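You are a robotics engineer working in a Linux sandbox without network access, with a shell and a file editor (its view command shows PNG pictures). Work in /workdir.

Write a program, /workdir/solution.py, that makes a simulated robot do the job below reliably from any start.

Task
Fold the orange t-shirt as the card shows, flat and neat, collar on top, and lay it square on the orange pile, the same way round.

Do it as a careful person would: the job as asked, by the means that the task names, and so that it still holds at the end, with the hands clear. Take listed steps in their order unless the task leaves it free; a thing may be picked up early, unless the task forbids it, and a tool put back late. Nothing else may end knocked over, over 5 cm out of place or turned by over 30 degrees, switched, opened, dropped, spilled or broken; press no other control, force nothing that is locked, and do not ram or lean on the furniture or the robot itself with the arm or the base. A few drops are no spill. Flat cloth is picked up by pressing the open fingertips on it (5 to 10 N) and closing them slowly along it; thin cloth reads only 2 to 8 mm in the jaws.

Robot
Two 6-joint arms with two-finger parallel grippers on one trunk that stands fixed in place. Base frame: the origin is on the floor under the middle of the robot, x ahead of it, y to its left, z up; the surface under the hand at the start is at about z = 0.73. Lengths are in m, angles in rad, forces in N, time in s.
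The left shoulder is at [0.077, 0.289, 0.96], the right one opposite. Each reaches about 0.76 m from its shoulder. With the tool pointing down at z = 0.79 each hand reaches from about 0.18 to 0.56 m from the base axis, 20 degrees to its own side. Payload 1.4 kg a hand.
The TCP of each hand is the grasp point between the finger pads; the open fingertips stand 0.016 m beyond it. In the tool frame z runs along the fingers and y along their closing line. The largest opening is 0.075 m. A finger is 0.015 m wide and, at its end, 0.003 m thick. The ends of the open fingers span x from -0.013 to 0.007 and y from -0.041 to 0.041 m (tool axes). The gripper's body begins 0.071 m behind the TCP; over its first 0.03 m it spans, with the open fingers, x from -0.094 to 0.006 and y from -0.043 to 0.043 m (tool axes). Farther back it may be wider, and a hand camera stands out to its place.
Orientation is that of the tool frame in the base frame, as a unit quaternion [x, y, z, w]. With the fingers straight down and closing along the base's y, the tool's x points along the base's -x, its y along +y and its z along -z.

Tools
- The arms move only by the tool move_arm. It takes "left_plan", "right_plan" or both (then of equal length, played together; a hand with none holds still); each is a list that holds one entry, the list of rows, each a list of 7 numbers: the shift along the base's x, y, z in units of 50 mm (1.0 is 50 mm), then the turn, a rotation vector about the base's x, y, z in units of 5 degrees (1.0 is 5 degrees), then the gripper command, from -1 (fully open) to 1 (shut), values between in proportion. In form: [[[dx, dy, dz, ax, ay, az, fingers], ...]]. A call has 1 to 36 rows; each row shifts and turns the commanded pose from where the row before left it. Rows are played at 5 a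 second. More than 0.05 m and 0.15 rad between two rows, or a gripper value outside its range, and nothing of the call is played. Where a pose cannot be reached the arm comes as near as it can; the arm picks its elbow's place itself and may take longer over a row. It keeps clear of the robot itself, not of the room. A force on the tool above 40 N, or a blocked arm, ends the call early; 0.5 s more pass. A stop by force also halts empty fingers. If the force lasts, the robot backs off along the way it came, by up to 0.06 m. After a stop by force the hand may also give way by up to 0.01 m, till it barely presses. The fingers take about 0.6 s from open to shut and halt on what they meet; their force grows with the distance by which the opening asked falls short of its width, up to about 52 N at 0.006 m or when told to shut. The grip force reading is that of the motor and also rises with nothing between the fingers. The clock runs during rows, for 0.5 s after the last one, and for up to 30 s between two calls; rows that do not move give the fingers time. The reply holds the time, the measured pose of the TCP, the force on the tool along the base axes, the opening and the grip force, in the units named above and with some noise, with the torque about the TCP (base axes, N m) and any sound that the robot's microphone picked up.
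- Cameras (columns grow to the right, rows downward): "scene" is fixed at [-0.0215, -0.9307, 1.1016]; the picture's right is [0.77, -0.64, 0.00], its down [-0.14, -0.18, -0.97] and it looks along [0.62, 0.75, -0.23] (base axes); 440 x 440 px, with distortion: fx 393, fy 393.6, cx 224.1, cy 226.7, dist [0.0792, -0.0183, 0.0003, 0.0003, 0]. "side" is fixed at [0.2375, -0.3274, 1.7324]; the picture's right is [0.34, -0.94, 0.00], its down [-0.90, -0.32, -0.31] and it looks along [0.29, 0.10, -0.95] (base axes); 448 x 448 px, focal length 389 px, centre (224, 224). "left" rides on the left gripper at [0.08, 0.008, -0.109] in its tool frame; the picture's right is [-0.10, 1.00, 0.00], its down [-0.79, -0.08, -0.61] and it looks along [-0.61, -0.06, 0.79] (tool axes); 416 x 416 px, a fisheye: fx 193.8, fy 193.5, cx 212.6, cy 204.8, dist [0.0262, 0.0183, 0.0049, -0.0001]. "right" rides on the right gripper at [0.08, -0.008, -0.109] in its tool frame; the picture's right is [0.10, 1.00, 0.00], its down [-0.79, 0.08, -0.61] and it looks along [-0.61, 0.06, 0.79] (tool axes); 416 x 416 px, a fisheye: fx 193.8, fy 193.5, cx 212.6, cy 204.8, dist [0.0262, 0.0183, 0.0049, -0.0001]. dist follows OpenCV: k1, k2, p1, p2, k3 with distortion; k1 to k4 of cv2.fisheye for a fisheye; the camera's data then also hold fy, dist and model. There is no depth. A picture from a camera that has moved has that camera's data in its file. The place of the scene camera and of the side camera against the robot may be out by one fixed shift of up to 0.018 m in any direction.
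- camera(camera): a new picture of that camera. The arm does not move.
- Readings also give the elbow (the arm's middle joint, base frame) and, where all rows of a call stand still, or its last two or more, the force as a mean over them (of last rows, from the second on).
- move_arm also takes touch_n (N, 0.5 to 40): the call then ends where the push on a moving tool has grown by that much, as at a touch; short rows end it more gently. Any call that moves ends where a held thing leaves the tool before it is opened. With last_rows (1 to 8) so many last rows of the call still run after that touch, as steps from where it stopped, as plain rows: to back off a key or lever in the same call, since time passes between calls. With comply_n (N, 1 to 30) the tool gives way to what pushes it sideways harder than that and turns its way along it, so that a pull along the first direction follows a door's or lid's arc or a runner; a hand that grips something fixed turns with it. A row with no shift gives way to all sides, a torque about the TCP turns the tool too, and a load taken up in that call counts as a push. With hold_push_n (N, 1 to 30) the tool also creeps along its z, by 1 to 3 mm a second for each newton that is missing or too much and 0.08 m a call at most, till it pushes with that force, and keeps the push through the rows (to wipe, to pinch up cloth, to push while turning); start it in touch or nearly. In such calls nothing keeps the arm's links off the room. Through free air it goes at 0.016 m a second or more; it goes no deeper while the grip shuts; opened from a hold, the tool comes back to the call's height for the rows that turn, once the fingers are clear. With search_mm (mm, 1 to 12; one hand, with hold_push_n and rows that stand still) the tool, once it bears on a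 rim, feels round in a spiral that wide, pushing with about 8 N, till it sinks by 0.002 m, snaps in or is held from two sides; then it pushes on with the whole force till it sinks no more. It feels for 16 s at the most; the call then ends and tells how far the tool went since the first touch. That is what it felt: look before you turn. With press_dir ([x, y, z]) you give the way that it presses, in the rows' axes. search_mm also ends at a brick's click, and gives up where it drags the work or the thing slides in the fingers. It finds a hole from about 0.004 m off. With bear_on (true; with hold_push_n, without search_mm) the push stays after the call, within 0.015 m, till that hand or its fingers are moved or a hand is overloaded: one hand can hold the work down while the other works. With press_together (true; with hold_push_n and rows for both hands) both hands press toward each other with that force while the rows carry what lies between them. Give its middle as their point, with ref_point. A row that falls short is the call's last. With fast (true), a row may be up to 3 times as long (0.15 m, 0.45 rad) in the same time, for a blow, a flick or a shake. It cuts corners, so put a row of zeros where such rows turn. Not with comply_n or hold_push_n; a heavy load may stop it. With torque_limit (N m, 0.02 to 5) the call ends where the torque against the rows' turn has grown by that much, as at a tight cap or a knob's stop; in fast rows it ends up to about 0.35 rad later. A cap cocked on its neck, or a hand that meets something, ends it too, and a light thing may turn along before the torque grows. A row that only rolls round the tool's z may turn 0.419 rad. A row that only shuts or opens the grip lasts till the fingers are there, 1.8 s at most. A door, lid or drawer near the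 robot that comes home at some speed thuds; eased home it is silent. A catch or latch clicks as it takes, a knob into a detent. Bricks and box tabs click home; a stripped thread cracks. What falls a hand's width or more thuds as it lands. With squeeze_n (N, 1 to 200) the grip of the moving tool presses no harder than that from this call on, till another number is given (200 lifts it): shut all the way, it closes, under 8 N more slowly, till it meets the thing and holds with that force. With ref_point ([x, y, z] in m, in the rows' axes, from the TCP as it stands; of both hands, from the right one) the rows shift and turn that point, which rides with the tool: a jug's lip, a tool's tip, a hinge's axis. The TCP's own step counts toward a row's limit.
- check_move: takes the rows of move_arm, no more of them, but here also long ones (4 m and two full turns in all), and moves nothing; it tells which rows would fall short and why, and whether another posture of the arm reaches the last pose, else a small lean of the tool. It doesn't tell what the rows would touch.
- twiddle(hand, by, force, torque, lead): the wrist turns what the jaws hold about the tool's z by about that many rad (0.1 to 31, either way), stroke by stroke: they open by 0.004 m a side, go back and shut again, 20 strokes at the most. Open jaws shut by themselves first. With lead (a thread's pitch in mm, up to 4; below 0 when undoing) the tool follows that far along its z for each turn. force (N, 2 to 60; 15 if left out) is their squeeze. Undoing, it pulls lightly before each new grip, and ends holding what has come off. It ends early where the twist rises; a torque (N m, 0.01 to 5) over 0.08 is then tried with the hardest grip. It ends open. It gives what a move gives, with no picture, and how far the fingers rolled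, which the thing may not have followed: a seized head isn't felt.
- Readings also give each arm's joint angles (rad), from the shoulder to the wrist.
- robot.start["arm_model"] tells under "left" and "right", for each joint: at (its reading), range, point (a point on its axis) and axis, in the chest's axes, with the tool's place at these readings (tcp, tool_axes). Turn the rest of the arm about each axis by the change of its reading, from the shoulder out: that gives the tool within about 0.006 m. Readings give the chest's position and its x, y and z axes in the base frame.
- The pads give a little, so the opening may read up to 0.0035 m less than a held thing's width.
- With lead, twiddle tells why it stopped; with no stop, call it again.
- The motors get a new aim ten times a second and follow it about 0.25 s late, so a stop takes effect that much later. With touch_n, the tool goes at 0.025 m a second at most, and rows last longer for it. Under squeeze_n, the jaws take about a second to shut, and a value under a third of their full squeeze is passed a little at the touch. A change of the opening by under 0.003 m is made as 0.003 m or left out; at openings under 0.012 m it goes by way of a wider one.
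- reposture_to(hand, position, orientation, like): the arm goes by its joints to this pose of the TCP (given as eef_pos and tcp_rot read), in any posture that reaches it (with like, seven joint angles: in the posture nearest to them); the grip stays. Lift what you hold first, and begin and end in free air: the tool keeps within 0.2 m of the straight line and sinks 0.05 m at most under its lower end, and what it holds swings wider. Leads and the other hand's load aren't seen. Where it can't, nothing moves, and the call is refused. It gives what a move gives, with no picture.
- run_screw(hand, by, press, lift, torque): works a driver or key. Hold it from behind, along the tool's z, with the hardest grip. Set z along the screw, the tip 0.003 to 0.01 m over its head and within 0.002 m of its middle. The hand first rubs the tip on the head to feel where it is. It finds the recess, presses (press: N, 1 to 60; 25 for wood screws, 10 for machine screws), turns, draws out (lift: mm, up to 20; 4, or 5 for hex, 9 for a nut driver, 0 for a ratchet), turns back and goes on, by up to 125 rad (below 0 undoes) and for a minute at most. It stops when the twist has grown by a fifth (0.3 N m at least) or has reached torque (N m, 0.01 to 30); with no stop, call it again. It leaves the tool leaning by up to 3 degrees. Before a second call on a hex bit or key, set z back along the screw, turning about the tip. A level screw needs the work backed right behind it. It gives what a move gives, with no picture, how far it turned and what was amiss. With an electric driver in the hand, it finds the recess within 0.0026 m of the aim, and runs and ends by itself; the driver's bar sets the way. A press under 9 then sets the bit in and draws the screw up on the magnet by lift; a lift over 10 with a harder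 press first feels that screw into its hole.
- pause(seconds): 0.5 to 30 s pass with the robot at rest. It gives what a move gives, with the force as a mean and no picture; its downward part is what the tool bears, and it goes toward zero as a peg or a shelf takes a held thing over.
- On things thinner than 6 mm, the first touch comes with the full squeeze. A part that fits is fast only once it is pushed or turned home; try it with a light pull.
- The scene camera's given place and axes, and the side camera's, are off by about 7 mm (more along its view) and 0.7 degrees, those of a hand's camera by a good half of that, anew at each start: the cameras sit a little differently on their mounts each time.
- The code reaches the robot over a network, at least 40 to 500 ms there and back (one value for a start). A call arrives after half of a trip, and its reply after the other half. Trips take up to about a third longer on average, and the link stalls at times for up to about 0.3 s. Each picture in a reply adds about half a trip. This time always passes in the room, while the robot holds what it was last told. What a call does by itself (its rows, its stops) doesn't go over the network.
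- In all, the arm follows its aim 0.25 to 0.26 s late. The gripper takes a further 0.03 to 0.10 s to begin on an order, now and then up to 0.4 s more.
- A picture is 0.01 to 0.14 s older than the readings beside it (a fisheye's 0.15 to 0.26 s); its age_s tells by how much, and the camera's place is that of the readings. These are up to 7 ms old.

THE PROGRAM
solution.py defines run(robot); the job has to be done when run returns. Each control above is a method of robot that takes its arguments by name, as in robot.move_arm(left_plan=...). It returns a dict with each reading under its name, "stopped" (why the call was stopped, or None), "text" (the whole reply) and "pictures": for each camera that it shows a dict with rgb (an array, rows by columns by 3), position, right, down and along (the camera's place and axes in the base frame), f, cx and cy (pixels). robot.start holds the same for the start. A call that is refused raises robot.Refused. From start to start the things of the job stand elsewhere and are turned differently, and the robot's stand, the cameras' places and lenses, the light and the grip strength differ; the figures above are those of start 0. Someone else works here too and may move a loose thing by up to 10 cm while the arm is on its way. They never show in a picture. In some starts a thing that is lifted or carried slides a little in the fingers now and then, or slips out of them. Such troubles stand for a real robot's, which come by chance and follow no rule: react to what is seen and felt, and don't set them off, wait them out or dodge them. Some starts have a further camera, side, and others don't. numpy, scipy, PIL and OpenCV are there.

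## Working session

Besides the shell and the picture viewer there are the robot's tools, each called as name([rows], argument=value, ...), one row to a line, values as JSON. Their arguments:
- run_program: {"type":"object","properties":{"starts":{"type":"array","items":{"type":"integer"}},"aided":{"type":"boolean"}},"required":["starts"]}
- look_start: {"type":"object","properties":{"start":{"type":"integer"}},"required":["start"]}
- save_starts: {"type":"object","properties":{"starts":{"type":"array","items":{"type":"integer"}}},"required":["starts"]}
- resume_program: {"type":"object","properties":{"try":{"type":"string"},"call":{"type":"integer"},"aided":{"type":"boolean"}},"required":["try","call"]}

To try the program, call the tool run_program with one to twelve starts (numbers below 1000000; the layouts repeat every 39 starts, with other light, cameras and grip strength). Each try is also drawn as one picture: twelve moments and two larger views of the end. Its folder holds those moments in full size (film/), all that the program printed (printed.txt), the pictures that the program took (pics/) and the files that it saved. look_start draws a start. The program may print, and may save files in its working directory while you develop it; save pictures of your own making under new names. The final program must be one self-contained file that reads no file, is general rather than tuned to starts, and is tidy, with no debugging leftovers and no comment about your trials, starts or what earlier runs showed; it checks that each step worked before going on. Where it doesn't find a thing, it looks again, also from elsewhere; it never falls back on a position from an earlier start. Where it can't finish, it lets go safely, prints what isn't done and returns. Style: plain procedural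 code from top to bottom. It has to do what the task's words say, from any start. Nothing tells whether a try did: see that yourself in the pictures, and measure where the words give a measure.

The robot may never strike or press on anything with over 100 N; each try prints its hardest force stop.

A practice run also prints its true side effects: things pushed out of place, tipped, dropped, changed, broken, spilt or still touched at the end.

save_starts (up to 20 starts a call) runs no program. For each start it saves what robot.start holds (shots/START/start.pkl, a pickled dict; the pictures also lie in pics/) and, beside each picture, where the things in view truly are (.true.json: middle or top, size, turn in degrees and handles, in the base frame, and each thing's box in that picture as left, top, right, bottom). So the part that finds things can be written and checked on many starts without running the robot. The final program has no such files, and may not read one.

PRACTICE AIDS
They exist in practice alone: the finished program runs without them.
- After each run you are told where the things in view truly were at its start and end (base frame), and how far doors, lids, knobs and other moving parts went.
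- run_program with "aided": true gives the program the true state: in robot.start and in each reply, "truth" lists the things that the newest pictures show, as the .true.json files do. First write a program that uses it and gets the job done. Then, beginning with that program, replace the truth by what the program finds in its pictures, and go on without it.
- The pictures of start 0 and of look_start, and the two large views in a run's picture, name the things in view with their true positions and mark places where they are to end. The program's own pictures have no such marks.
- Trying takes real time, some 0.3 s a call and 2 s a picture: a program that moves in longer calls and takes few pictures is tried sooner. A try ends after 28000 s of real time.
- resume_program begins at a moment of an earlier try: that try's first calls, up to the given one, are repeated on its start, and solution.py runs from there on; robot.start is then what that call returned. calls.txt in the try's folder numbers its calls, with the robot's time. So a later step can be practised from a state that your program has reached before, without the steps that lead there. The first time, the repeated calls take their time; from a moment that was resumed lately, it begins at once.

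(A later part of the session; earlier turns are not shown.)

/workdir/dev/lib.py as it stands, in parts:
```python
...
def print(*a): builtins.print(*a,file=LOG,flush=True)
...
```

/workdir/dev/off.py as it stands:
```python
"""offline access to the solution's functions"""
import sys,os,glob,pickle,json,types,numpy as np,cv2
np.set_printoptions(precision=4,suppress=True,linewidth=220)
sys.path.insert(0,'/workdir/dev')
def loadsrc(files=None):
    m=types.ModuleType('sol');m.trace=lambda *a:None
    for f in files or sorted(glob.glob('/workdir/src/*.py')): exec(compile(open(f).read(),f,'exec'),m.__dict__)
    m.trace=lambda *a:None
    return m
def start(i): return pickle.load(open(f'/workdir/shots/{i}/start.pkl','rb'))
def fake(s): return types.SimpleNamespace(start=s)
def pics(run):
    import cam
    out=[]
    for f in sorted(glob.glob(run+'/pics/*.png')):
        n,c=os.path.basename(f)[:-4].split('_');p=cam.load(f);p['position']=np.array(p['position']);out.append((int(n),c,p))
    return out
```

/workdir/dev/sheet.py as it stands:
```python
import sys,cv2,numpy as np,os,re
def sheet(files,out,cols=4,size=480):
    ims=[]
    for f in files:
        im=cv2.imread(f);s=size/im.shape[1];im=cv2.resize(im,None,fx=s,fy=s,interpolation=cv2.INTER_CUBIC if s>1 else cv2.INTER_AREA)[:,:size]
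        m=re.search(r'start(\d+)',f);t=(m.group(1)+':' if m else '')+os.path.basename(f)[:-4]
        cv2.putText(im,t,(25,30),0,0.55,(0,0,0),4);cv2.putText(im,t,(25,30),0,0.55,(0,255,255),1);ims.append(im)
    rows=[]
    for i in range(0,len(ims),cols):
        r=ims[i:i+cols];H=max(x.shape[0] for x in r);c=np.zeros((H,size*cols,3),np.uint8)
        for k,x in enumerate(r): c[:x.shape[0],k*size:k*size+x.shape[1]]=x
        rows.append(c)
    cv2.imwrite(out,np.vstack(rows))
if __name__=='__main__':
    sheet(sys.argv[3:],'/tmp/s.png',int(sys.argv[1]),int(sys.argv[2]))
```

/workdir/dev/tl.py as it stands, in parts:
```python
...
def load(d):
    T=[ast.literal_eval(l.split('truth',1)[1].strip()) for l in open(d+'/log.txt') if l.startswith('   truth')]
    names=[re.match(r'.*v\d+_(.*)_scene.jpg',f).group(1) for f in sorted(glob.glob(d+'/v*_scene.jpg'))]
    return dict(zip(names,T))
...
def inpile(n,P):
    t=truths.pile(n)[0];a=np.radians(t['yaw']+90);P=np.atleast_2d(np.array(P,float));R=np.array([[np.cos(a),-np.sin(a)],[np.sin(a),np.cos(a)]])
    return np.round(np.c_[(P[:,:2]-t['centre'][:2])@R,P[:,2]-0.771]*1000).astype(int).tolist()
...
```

View /tmp/a.png

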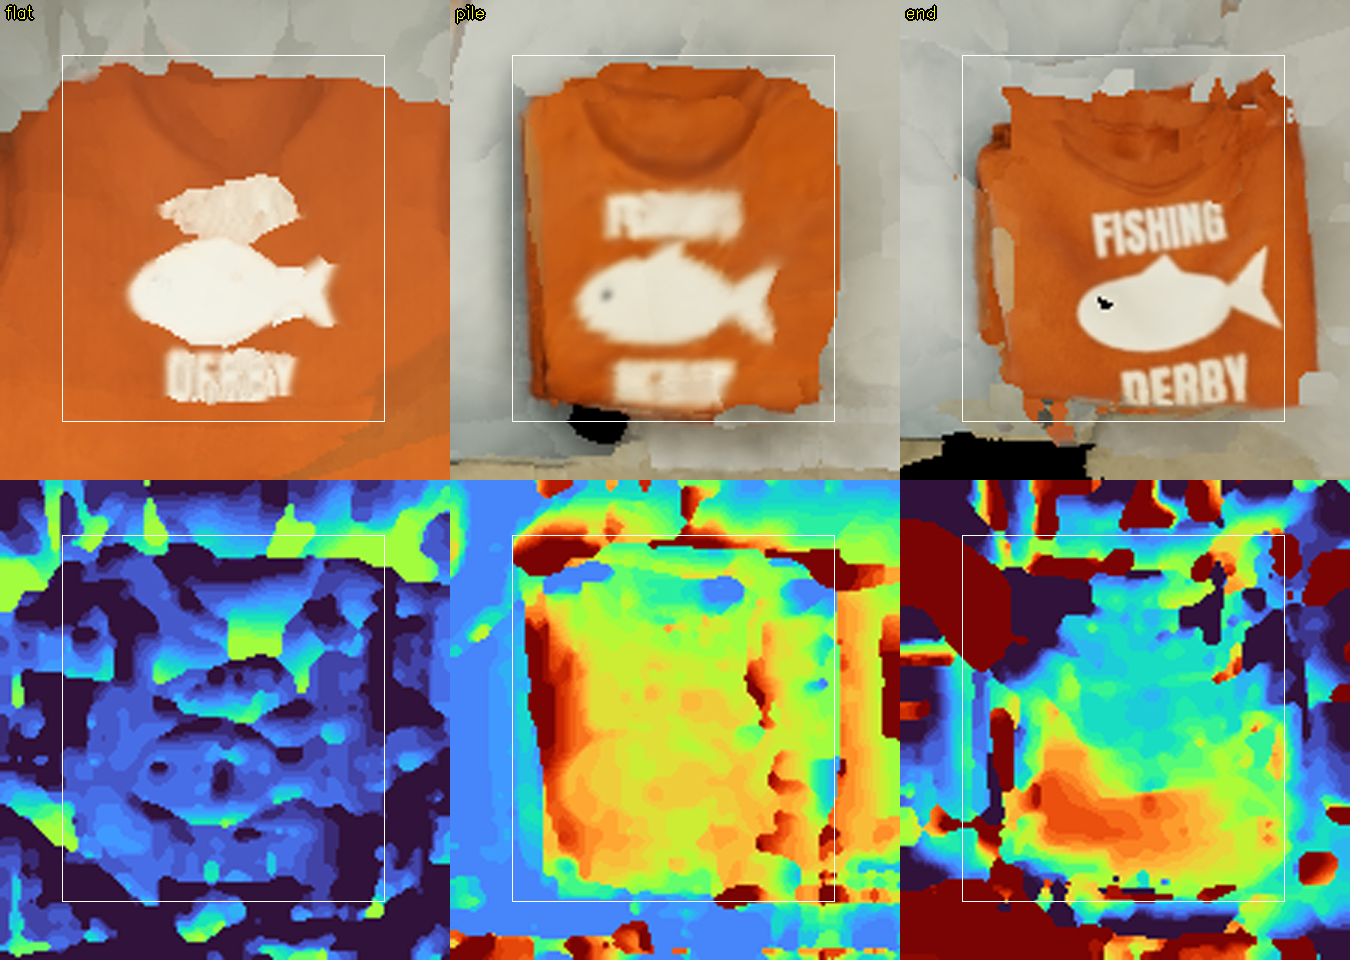

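```bash
cd /workdir && python3 dev/sheet.py 4 450 runs/013_start{0,11,12,16,8,19}/v*carry_right.jpg runs/012_start{0,11}/v*carry_left.jpg; cat > /tmp/t.py <<'E'
import sys,re;sys.path.insert(0,'/workdir/dev')
from tl import *
for n in(0,8,11,12,16,19):
    d=f'/workdir/runs/013_start{n}';T=load(d);L=open(d+'/log.txt').read().split('\n')
    i=[k for k,l in enumerate(L) if l.startswith('DOWN')][-1]
    P=lambda l:np.array([np.array(x.split(),float) for x in re.findall(r'[lr] \[([^\]]*)\]',l)])
    c=np.array(T['round']['corners'])[:,:2];f=[l for l in L if l.startswith('SEE round')][0];fr=np.array(re.findall(r'found \[([^\]]*)\]',f)[0].split(),float)
    R=np.array([[np.cos(fr[2]),-np.sin(fr[2])],[np.sin(fr[2]),np.cos(fr[2])]]);loc=lambda p:np.round((p[...,:2]-fr[:2])@R*1000).astype(int).tolist()
    e=inpile(n,T['end']['corners']);e=sorted(e)[:2]
    print(n,'corners',loc(c),'neck',loc(np.array(T['round']['neck'])),'down',loc(P(L[i-1])),'held',loc(P(L[i+3])),'end fold',e);print('    ',[l for l in L if l.startswith(('round','half','foldA','CORNERS'))])
E
python3 /tmp/t.py
```

```text
0 corners [[237, 70], [5, 96], [-1, -100], [219, -105]] neck [236, -16] down [[213, -87], [221, 77]] held [[209, -81], [216, 77]] end fold [[-109, -127, 15], [-101, 75, 21]]
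     ['foldA [0.04   0.1026 0.42   0.1009] sideB [ 0.02   -0.1825  0.26   -0.1785] hem [ 0.0128 -0.16    0.016   0.08  ] tip [ 0.3713 -0.2653] neck [ 0.4853 -0.03    0.4853  0.03  ]', 'round [[[0.035, 0.104], [0.201, 0.095]], [[0.243, 0.072], [0.238, -0.072]], [[0.201, -0.105], [0.035, -0.098]], [[-0.004, -0.072], [-0.001, 0.072]]]', "CORNERS {'left': array([ 0.226 , -0.0837]), 'right': array([0.234 , 0.0773])} vL 0.0805 SHIFT 0.0", 'half 0.08093993201979338 off 0.000909824083715731']
8 corners [[230, 89], [-5, 97], [7, -110], [217, -96]] neck [234, 5] down [[193, -78], [211, 78]] held [[187, -76], [199, 80]] end fold [[-99, 73, 16], [-81, -131, 6]]
     ['foldA [0.04   0.0973 0.42   0.1045] sideB [ 0.02   -0.1781  0.26   -0.1794] hem [ 0.0018 -0.16   -0.001   0.08  ] tip [ 0.3363 -0.2595] neck [ 0.4762 -0.03    0.4705  0.03  ]', 'round [[[0.035, 0.104], [0.201, 0.104]], [[0.24, 0.072], [0.236, -0.072]], [[0.201, -0.11], [0.035, -0.102]], [[-0.002, -0.072], [-0.004, 0.072]]]', "CORNERS {'left': array([ 0.2234, -0.0828]), 'right': array([0.2379, 0.0782])} vL 0.0805 SHIFT 0.0", 'half 0.08040957205095765 off 0.004439944157097365']
11 corners [[229, 85], [3, 98], [1, -92], [226, -99]] neck [237, -13] down [[206, -77], [210, 84]] held [[202, -75], [201, 81]] end fold [[-102, 72, 15], [-86, -126, 11]]
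     ['foldA [0.04   0.1022 0.42   0.1028] sideB [ 0.02   -0.1827  0.26   -0.1794] hem [ 0.0004 -0.16    0.0014  0.08  ] tip [ 0.337  -0.2535] neck [ 0.4775 -0.03    0.4757  0.03  ]', 'round [[[0.035, 0.104], [0.201, 0.102]], [[0.24, 0.072], [0.235, -0.072]], [[0.201, -0.101], [0.035, -0.093]], [[-0.001, -0.072], [-0.001, 0.072]]]', "CORNERS {'left': array([ 0.2314, -0.0789]), 'right': array([0.2314, 0.0821])} vL 0.0805 SHIFT 0.0", 'half 0.0803584093430488 off 0.0013846169114876392']
12 corners [[231, 83], [-4, 96], [12, -102], [216, -111]] neck [238, 2] down [[219, -85], [222, 80]] held [[217, -77], [215, 78]] end fold [[-116, -116, 4], [-107, 93, 13]]
     ['foldA [0.04   0.0996 0.42   0.1044] sideB [ 0.02   -0.1819  0.26   -0.1784] hem [ 0.0007 -0.16    0.0003  0.08  ] tip [ 0.337  -0.2602] neck [ 0.4738 -0.03    0.4722  0.03  ]', 'round [[[0.035, 0.104], [0.201, 0.105]], [[0.241, 0.072], [0.241, -0.072]], [[0.201, -0.106], [0.035, -0.102]], [[0.003, -0.072], [-0.008, 0.072]]]', "CORNERS {'left': array([ 0.232 , -0.0808]), 'right': array([0.2346, 0.0802])} vL 0.0805 SHIFT 0.0", 'half 0.07964312855498586 off 0.00105481781476473']
16 corners [[224, 91], [4, 83], [6, -105], [226, -94]] neck [230, 0] down [[201, -83], [213, 80]] held [[189, -75], [200, 79]] end fold [[-95, -98, 16], [-84, 76, 21]]
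     ['foldA [0.04   0.1017 0.42   0.1041] sideB [ 0.02   -0.1693  0.26   -0.1561] hem [-0.0002 -0.16    0.0002  0.08  ] tip [ 0.3583 -0.2407] neck [ 0.4735 -0.03    0.4632  0.03  ]', 'round [[[0.035, 0.094], [0.201, 0.107]], [[0.239, 0.072], [0.228, -0.072]], [[0.201, -0.106], [0.035, -0.099]], [[-0.002, -0.072], [0.002, 0.072]]]', "CORNERS {'left': array([ 0.223 , -0.0809]), 'right': array([0.2361, 0.0801])} vL 0.0805 SHIFT 0.0", 'half 0.0795358884539738 off 0.002428080443370272']
19 corners [[233, 84], [-2, 96], [9, -101], [218, -104]] neck [238, -1] down [[199, -73], [218, 76]] held [[195, -71], [203, 75]] end fold [[-99, 88, 13], [-97, -124, 23]]
     ['foldA [0.04   0.0915 0.42   0.1047] sideB [ 0.02   -0.1829  0.26   -0.1755] hem [ 0.002  -0.16   -0.0013  0.08  ] tip [ 0.3407 -0.2598] neck [ 0.4753 -0.03    0.4694  0.03  ]', 'round [[[0.035, 0.106], [0.201, 0.104]], [[0.244, 0.072], [0.238, -0.072]], [[0.201, -0.118], [0.035, -0.103]], [[-0.002, -0.072], [-0.003, 0.072]]]', "CORNERS {'left': array([ 0.225 , -0.0858]), 'right': array([0.241 , 0.0752])} vL 0.0805 SHIFT 0.0", 'half 0.07501854533898875 off 0.007671066426870241']
```

View /tmp/s.png

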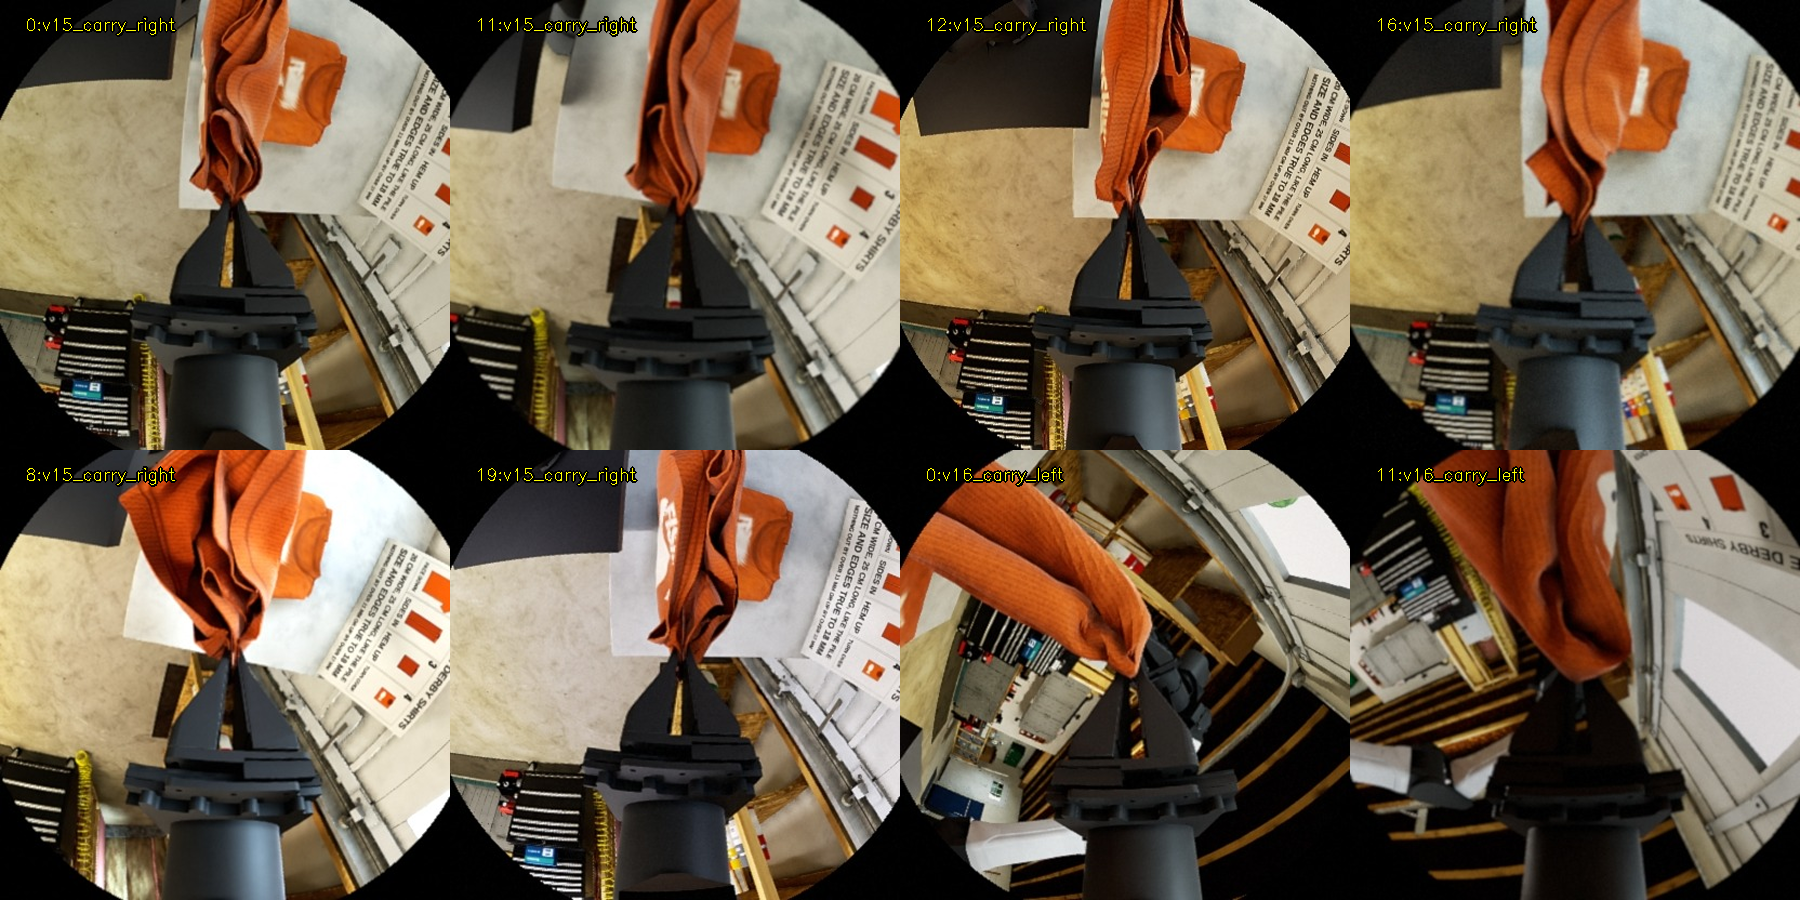

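```bash
cd /workdir && python3 - <<'E'
import pickle,re
for n in (12,0,19):
    R=pickle.load(open(f'runs/013_start{n}/rec.pkl','rb'))
    print(n)
    for a,r in R[-13:-5]:
        t=[l for l in r['text'].split('\n') if not re.match(r'(left|right)_|time|chest',l)]
        print('  ',r['time'],r['left_grip_width'],r['left_finger_force'],r['right_grip_width'],r['right_finger_force'],str(t)[:330])
E
python3 dev/tl.py 013 packet | cut -c1-220; cat dev/gap.py
```

```text
12
   187.9 0.0502 0.0 0.0496 0.0 ["left joints allow a turn about the tool's z of: [0.698, -0.175]"]
   189.6 0.0499 0.0 0.0493 0.1 ["left joints allow a turn about the tool's z of: [0.349, -0.524]", "right joints allow a turn about the tool's z of: [0.698, -3.491]"]
   202.4 0.0029 21.9 0.0055 31.1 ["left joints allow a turn about the tool's z of: [0.349, -0.698]", "right joints allow a turn about the tool's z of: [0.698, -3.491]"]
   204.4 0.0029 21.1 0.0046 50.2 ["left joints allow a turn about the tool's z of: [0.873, -0.349]", "right joints allow a turn about the tool's z of: [0.698, -3.491]"]
   212.2 0.0026 20.5 0.0046 51.2 ["left joints allow a turn about the tool's z of: [1.92, -2.094]", "right joints allow a turn about the tool's z of: [1.571, -2.793]"]
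   214.2 0.0026 20.2 0.0046 50.8 ["left joints allow a turn about the tool's z of: [1.92, -2.094]", "right joints allow a turn about the tool's z of: [1.571, -2.793]"]
   218.4 0.0026 20.1 0.0046 50.9 ["left joints allow a turn about the tool's z of: [1.745, -2.269]", "right joints allow a turn about the tool's z of: [1.222, -2.967]"]
   220.9 0.0502 0.1 0.0499 0.0 ["left joints allow a turn about the tool's z of: [1.745, -2.269]", "right joints allow a turn about the tool's z of: [1.222, -2.967]"]
0
   204.3 0.05 0.1 0.0497 0.1 ["left joints allow a turn about the tool's z of: [0.698, -0.175]"]
   206.1 0.05 0.0 0.0494 0.0 ["left joints allow a turn about the tool's z of: [0.524, -0.524]", "right joints allow a turn about the tool's z of: [0.873, -3.316]"]
   214.2 0.0084 5.1 0.0089 8.1 ["left joints allow a turn about the tool's z of: [0.524, -0.524]", "right joints allow a turn about the tool's z of: [0.873, -3.316]"]
   216.2 0.0035 34.0 0.0049 44.0 ["left joints allow a turn about the tool's z of: [0.873, -0.175]", "right joints allow a turn about the tool's z of: [0.873, -3.316]"]
   224.5 0.0032 33.3 0.0046 44.4 ["left joints allow a turn about the tool's z of: [1.92, -2.094]", "right joints allow a turn about the tool's z of: [1.571, -2.618]"]
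   226.5 0.0032 33.4 0.0046 44.3 ["right joints allow a turn about the tool's z of: [1.571, -2.793]"]
   230.7 0.0032 33.1 0.0046 44.0 ["left joints allow a turn about the tool's z of: [1.92, -2.094]", "right joints allow a turn about the tool's z of: [1.222, -2.967]"]
   233.2 0.05 0.0 0.05 0.0 ["left joints allow a turn about the tool's z of: [1.745, -2.269]", "right joints allow a turn about the tool's z of: [1.222, -2.967]"]
19
   200.7 0.059 0.1 0.059 0.0 ["left joints allow a turn about the tool's z of: [1.396, -0.698]", "right joints allow a turn about the tool's z of: [0.524, -3.665]"]
   202.5 0.0588 0.1 0.0588 0.1 ["left joints allow a turn about the tool's z of: [0.873, -0.698]", "right joints allow a turn about the tool's z of: [0.524, -3.665]"]
   210.7 0.0067 21.0 0.0048 54.0 ["left joints allow a turn about the tool's z of: [0.873, -0.698]", "right joints allow a turn about the tool's z of: [0.524, -3.665]"]
   212.7 0.0061 18.3 0.0046 53.8 ["left joints allow a turn about the tool's z of: [1.745, -0.873]", "right joints allow a turn about the tool's z of: [0.524, -3.665]"]
   220.9 0.0061 17.4 0.0046 54.0 ["left joints allow a turn about the tool's z of: [1.92, -2.094]", "right joints allow a turn about the tool's z of: [1.396, -2.793]"]
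   222.9 0.0061 17.4 0.0046 53.9 ["left joints allow a turn about the tool's z of: [1.92, -2.094]", "right joints allow a turn about the tool's z of: [1.396, -2.793]"]
   227.0 0.0061 17.3 0.0046 53.4 ["left joints allow a turn about the tool's z of: [1.745, -2.269]", "right joints allow a turn about the tool's z of: [1.222, -2.967]"]
   229.6 0.0498 0.1 0.0498 0.1 ["left joints allow a turn about the tool's z of: [1.745, -2.269]", "right joints allow a turn about the tool's z of: [1.047, -3.142]"]
0 O xe 0.695 HW 0.1015 hem 0.03 -0.014 final -0.01 0.05 0.02 0.021
    packet corn [[497,-109,741],[718,-103,739],[725,82,743],[493,89,740]] own [[713,-39,738],[722,22,745],[652,-80,735],[642,40,740]] neck [732, -11, 732] top 0.774
1 F xe 0.695 HW 0.097 hem 0.045 -0.018 final -0.015 0.05 0 0.018
    packet corn [[498,-117,748],[719,-119,731],[730,62,741],[500,73,742]] own [[724,-58,735],[701,2,757],[652,-90,735],[618,2,750]] neck [734, -32, 732] top 0.777
3 F xe 0.695 HW 0.093 hem 0.03 -0.006 final -0.015 0.05 0 0.018
    packet corn [[516,-46,746],[727,-31,738],[735,133,747],[503,135,735]] own [[743,46,732],[740,67,735],[642,-28,735],[621,88,745]] neck [727, 57, 731] top 0.771
8 O xe 0.68 HW 0.1015 hem 0.03 -0.014 final 0.003 0.05 0.0 0.021
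    packet corn [[492,-68,740],[701,-52,739],[707,145,745],[476,143,738]] own [[699,-7,737],[685,74,750],[636,-11,735],[600,25,746]] neck [718, 54, 732] top 0.78
9 F xe 0.695 HW 0.093 hem 0.03 -0.014 final -0.015 0.05 0 0.012
    packet corn [[511,-108,751],[722,-84,735],[717,72,743],[488,81,744]] own [[724,-23,735],[725,12,741],[642,-92,737],[617,52,739]] neck [726, -11, 732] top 0.775
10 O xe 0.68 HW 0.1015 hem 0.045 -0.018 final 0.003 0.05 0.02 0.021
    packet corn [[509,-131,735],[730,-126,735],[736,64,745],[510,70,747]] own [[683,-59,775],[717,-5,748],[657,-93,735],[648,24,741]] neck [744, -26, 732] top 0.777
11 O xe 0.68 HW 0.1015 hem 0.03 -0.014 final 0.003 0.04 0.02 0.021
    packet corn [[500,-31,744],[728,-29,736],[723,156,738],[498,162,742]] own [[719,28,740],[720,83,735],[646,3,738],[602,88,747]] neck [735, 58, 732] top 0.771
12 O xe 0.68 HW 0.1015 hem 0.045 -0.018 final -0.01 0.05 0.0 0.021
    packet corn [[497,-104,755],[703,-120,737],[722,86,740],[489,99,738]] own [[700,-36,741],[698,19,750],[643,-69,736],[639,12,749]] neck [729, -7, 732] top 0.773
14 F xe 0.695 HW 0.097 hem 0.03 -0.006 final -0.015 0.05 0 0.012
    packet corn [[508,-115,737],[714,-110,734],[712,83,741],[498,77,743]] own [[725,-49,745],[724,13,742],[645,-84,735],[631,10,752]] neck [726, -7, 732] top 0.773
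15 O xe 0.695 HW 0.1015 hem 0.045 -0.018 final 0.003 0.04 0.0 0.021
    packet corn [[499,-113,741],[727,-108,732],[734,86,740],[501,92,737]] own [[719,-58,737],[705,16,740],[661,-69,735],[639,45,739]] neck [738, -14, 732] top 0.774
16 O xe 0.68 HW 0.1015 hem 0.03 -0.006 final -0.005 0.06 0.02 0.021
    packet corn [[505,-100,738],[707,-104,732],[724,97,738],[507,93,740]] own [[724,-68,743],[738,39,742],[646,-70,735],[642,30,740]] neck [729, 7, 739] top 0.779
19 O xe 0.68 HW 0.1015 hem 0.03 -0.006 final -0.005 0.06 0.0 0.021
    packet corn [[504,-110,760],[704,-104,738],[719,88,747],[486,102,738]] own [[706,-46,736],[677,39,760],[641,-63,735],[616,-21,749]] neck [724, 1, 732] top 0.773
import sys;sys.path.insert(0,'/workdir/dev')
from off import *
from scipy.spatial.transform import Rotation as Rot
def cloud(m,h,p,R):
    P=m.chain(h,p,R)[0];out=[]
    segs=[(P[1],P[2],0.04,'upper'),(P[2],P[3],0.04,'fore'),(P[3],P[4],0.04,'link'),(P[4],p+R@[-0.044,0,-0.09],0.04,'body'),(p+R@[-0.075,0,-0.085],p+R@[-0.015,0,-0.085],0.035,'rail'),(p+R@[-0.02,0,-0.06],p+R@[0,0,0.005],0.012,'finger'),(p+R@[0,0,-0.11],p+R@[0.08,0,-0.115],0.02,'cam')]
    pts=np.vstack([np.linspace(a,b,8) for a,b,_,_ in segs]);return pts,np.repeat([s[2] for s in segs],8),np.repeat([s[3] for s in segs],8)
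def gap(m,poses):
    (a,ra,na),(b,rb,nb)=[cloud(m,h,*poses[h]) for h in m.HANDS]
    d=np.linalg.norm(a[:,None]-b[None],axis=-1)-ra[:,None]-rb[None];i,j=np.unravel_index(d.argmin(),d.shape);return d[i,j],na[i],nb[j]
if __name__=='__main__':
    m=loadsrc()
    for d in sorted(glob.glob('/workdir/runs/%s_start*'%sys.argv[1])):
        n=int(d.split('start')[1]);m.begin(fake(start(n%39)));R=pickle.load(open(d+'/rec.pkl','rb'));ok=[];bad=[]
        for aim,r in R:
            g=gap(m,{h:(np.array(r[h+'_eef_pos']),Rot.from_quat(r[h+'_tcp_rot']).as_matrix()) for h in m.HANDS})
            (bad if 'meet' in r['text'] else ok).append((round(g[0],3),g[1],g[2],round(r['time'])))
        print(n,'ok',[' '.join(map(str,x)) for x in sorted(ok)[:3]],'| meet',[' '.join(map(str,x)) for x in bad[:4]])
```

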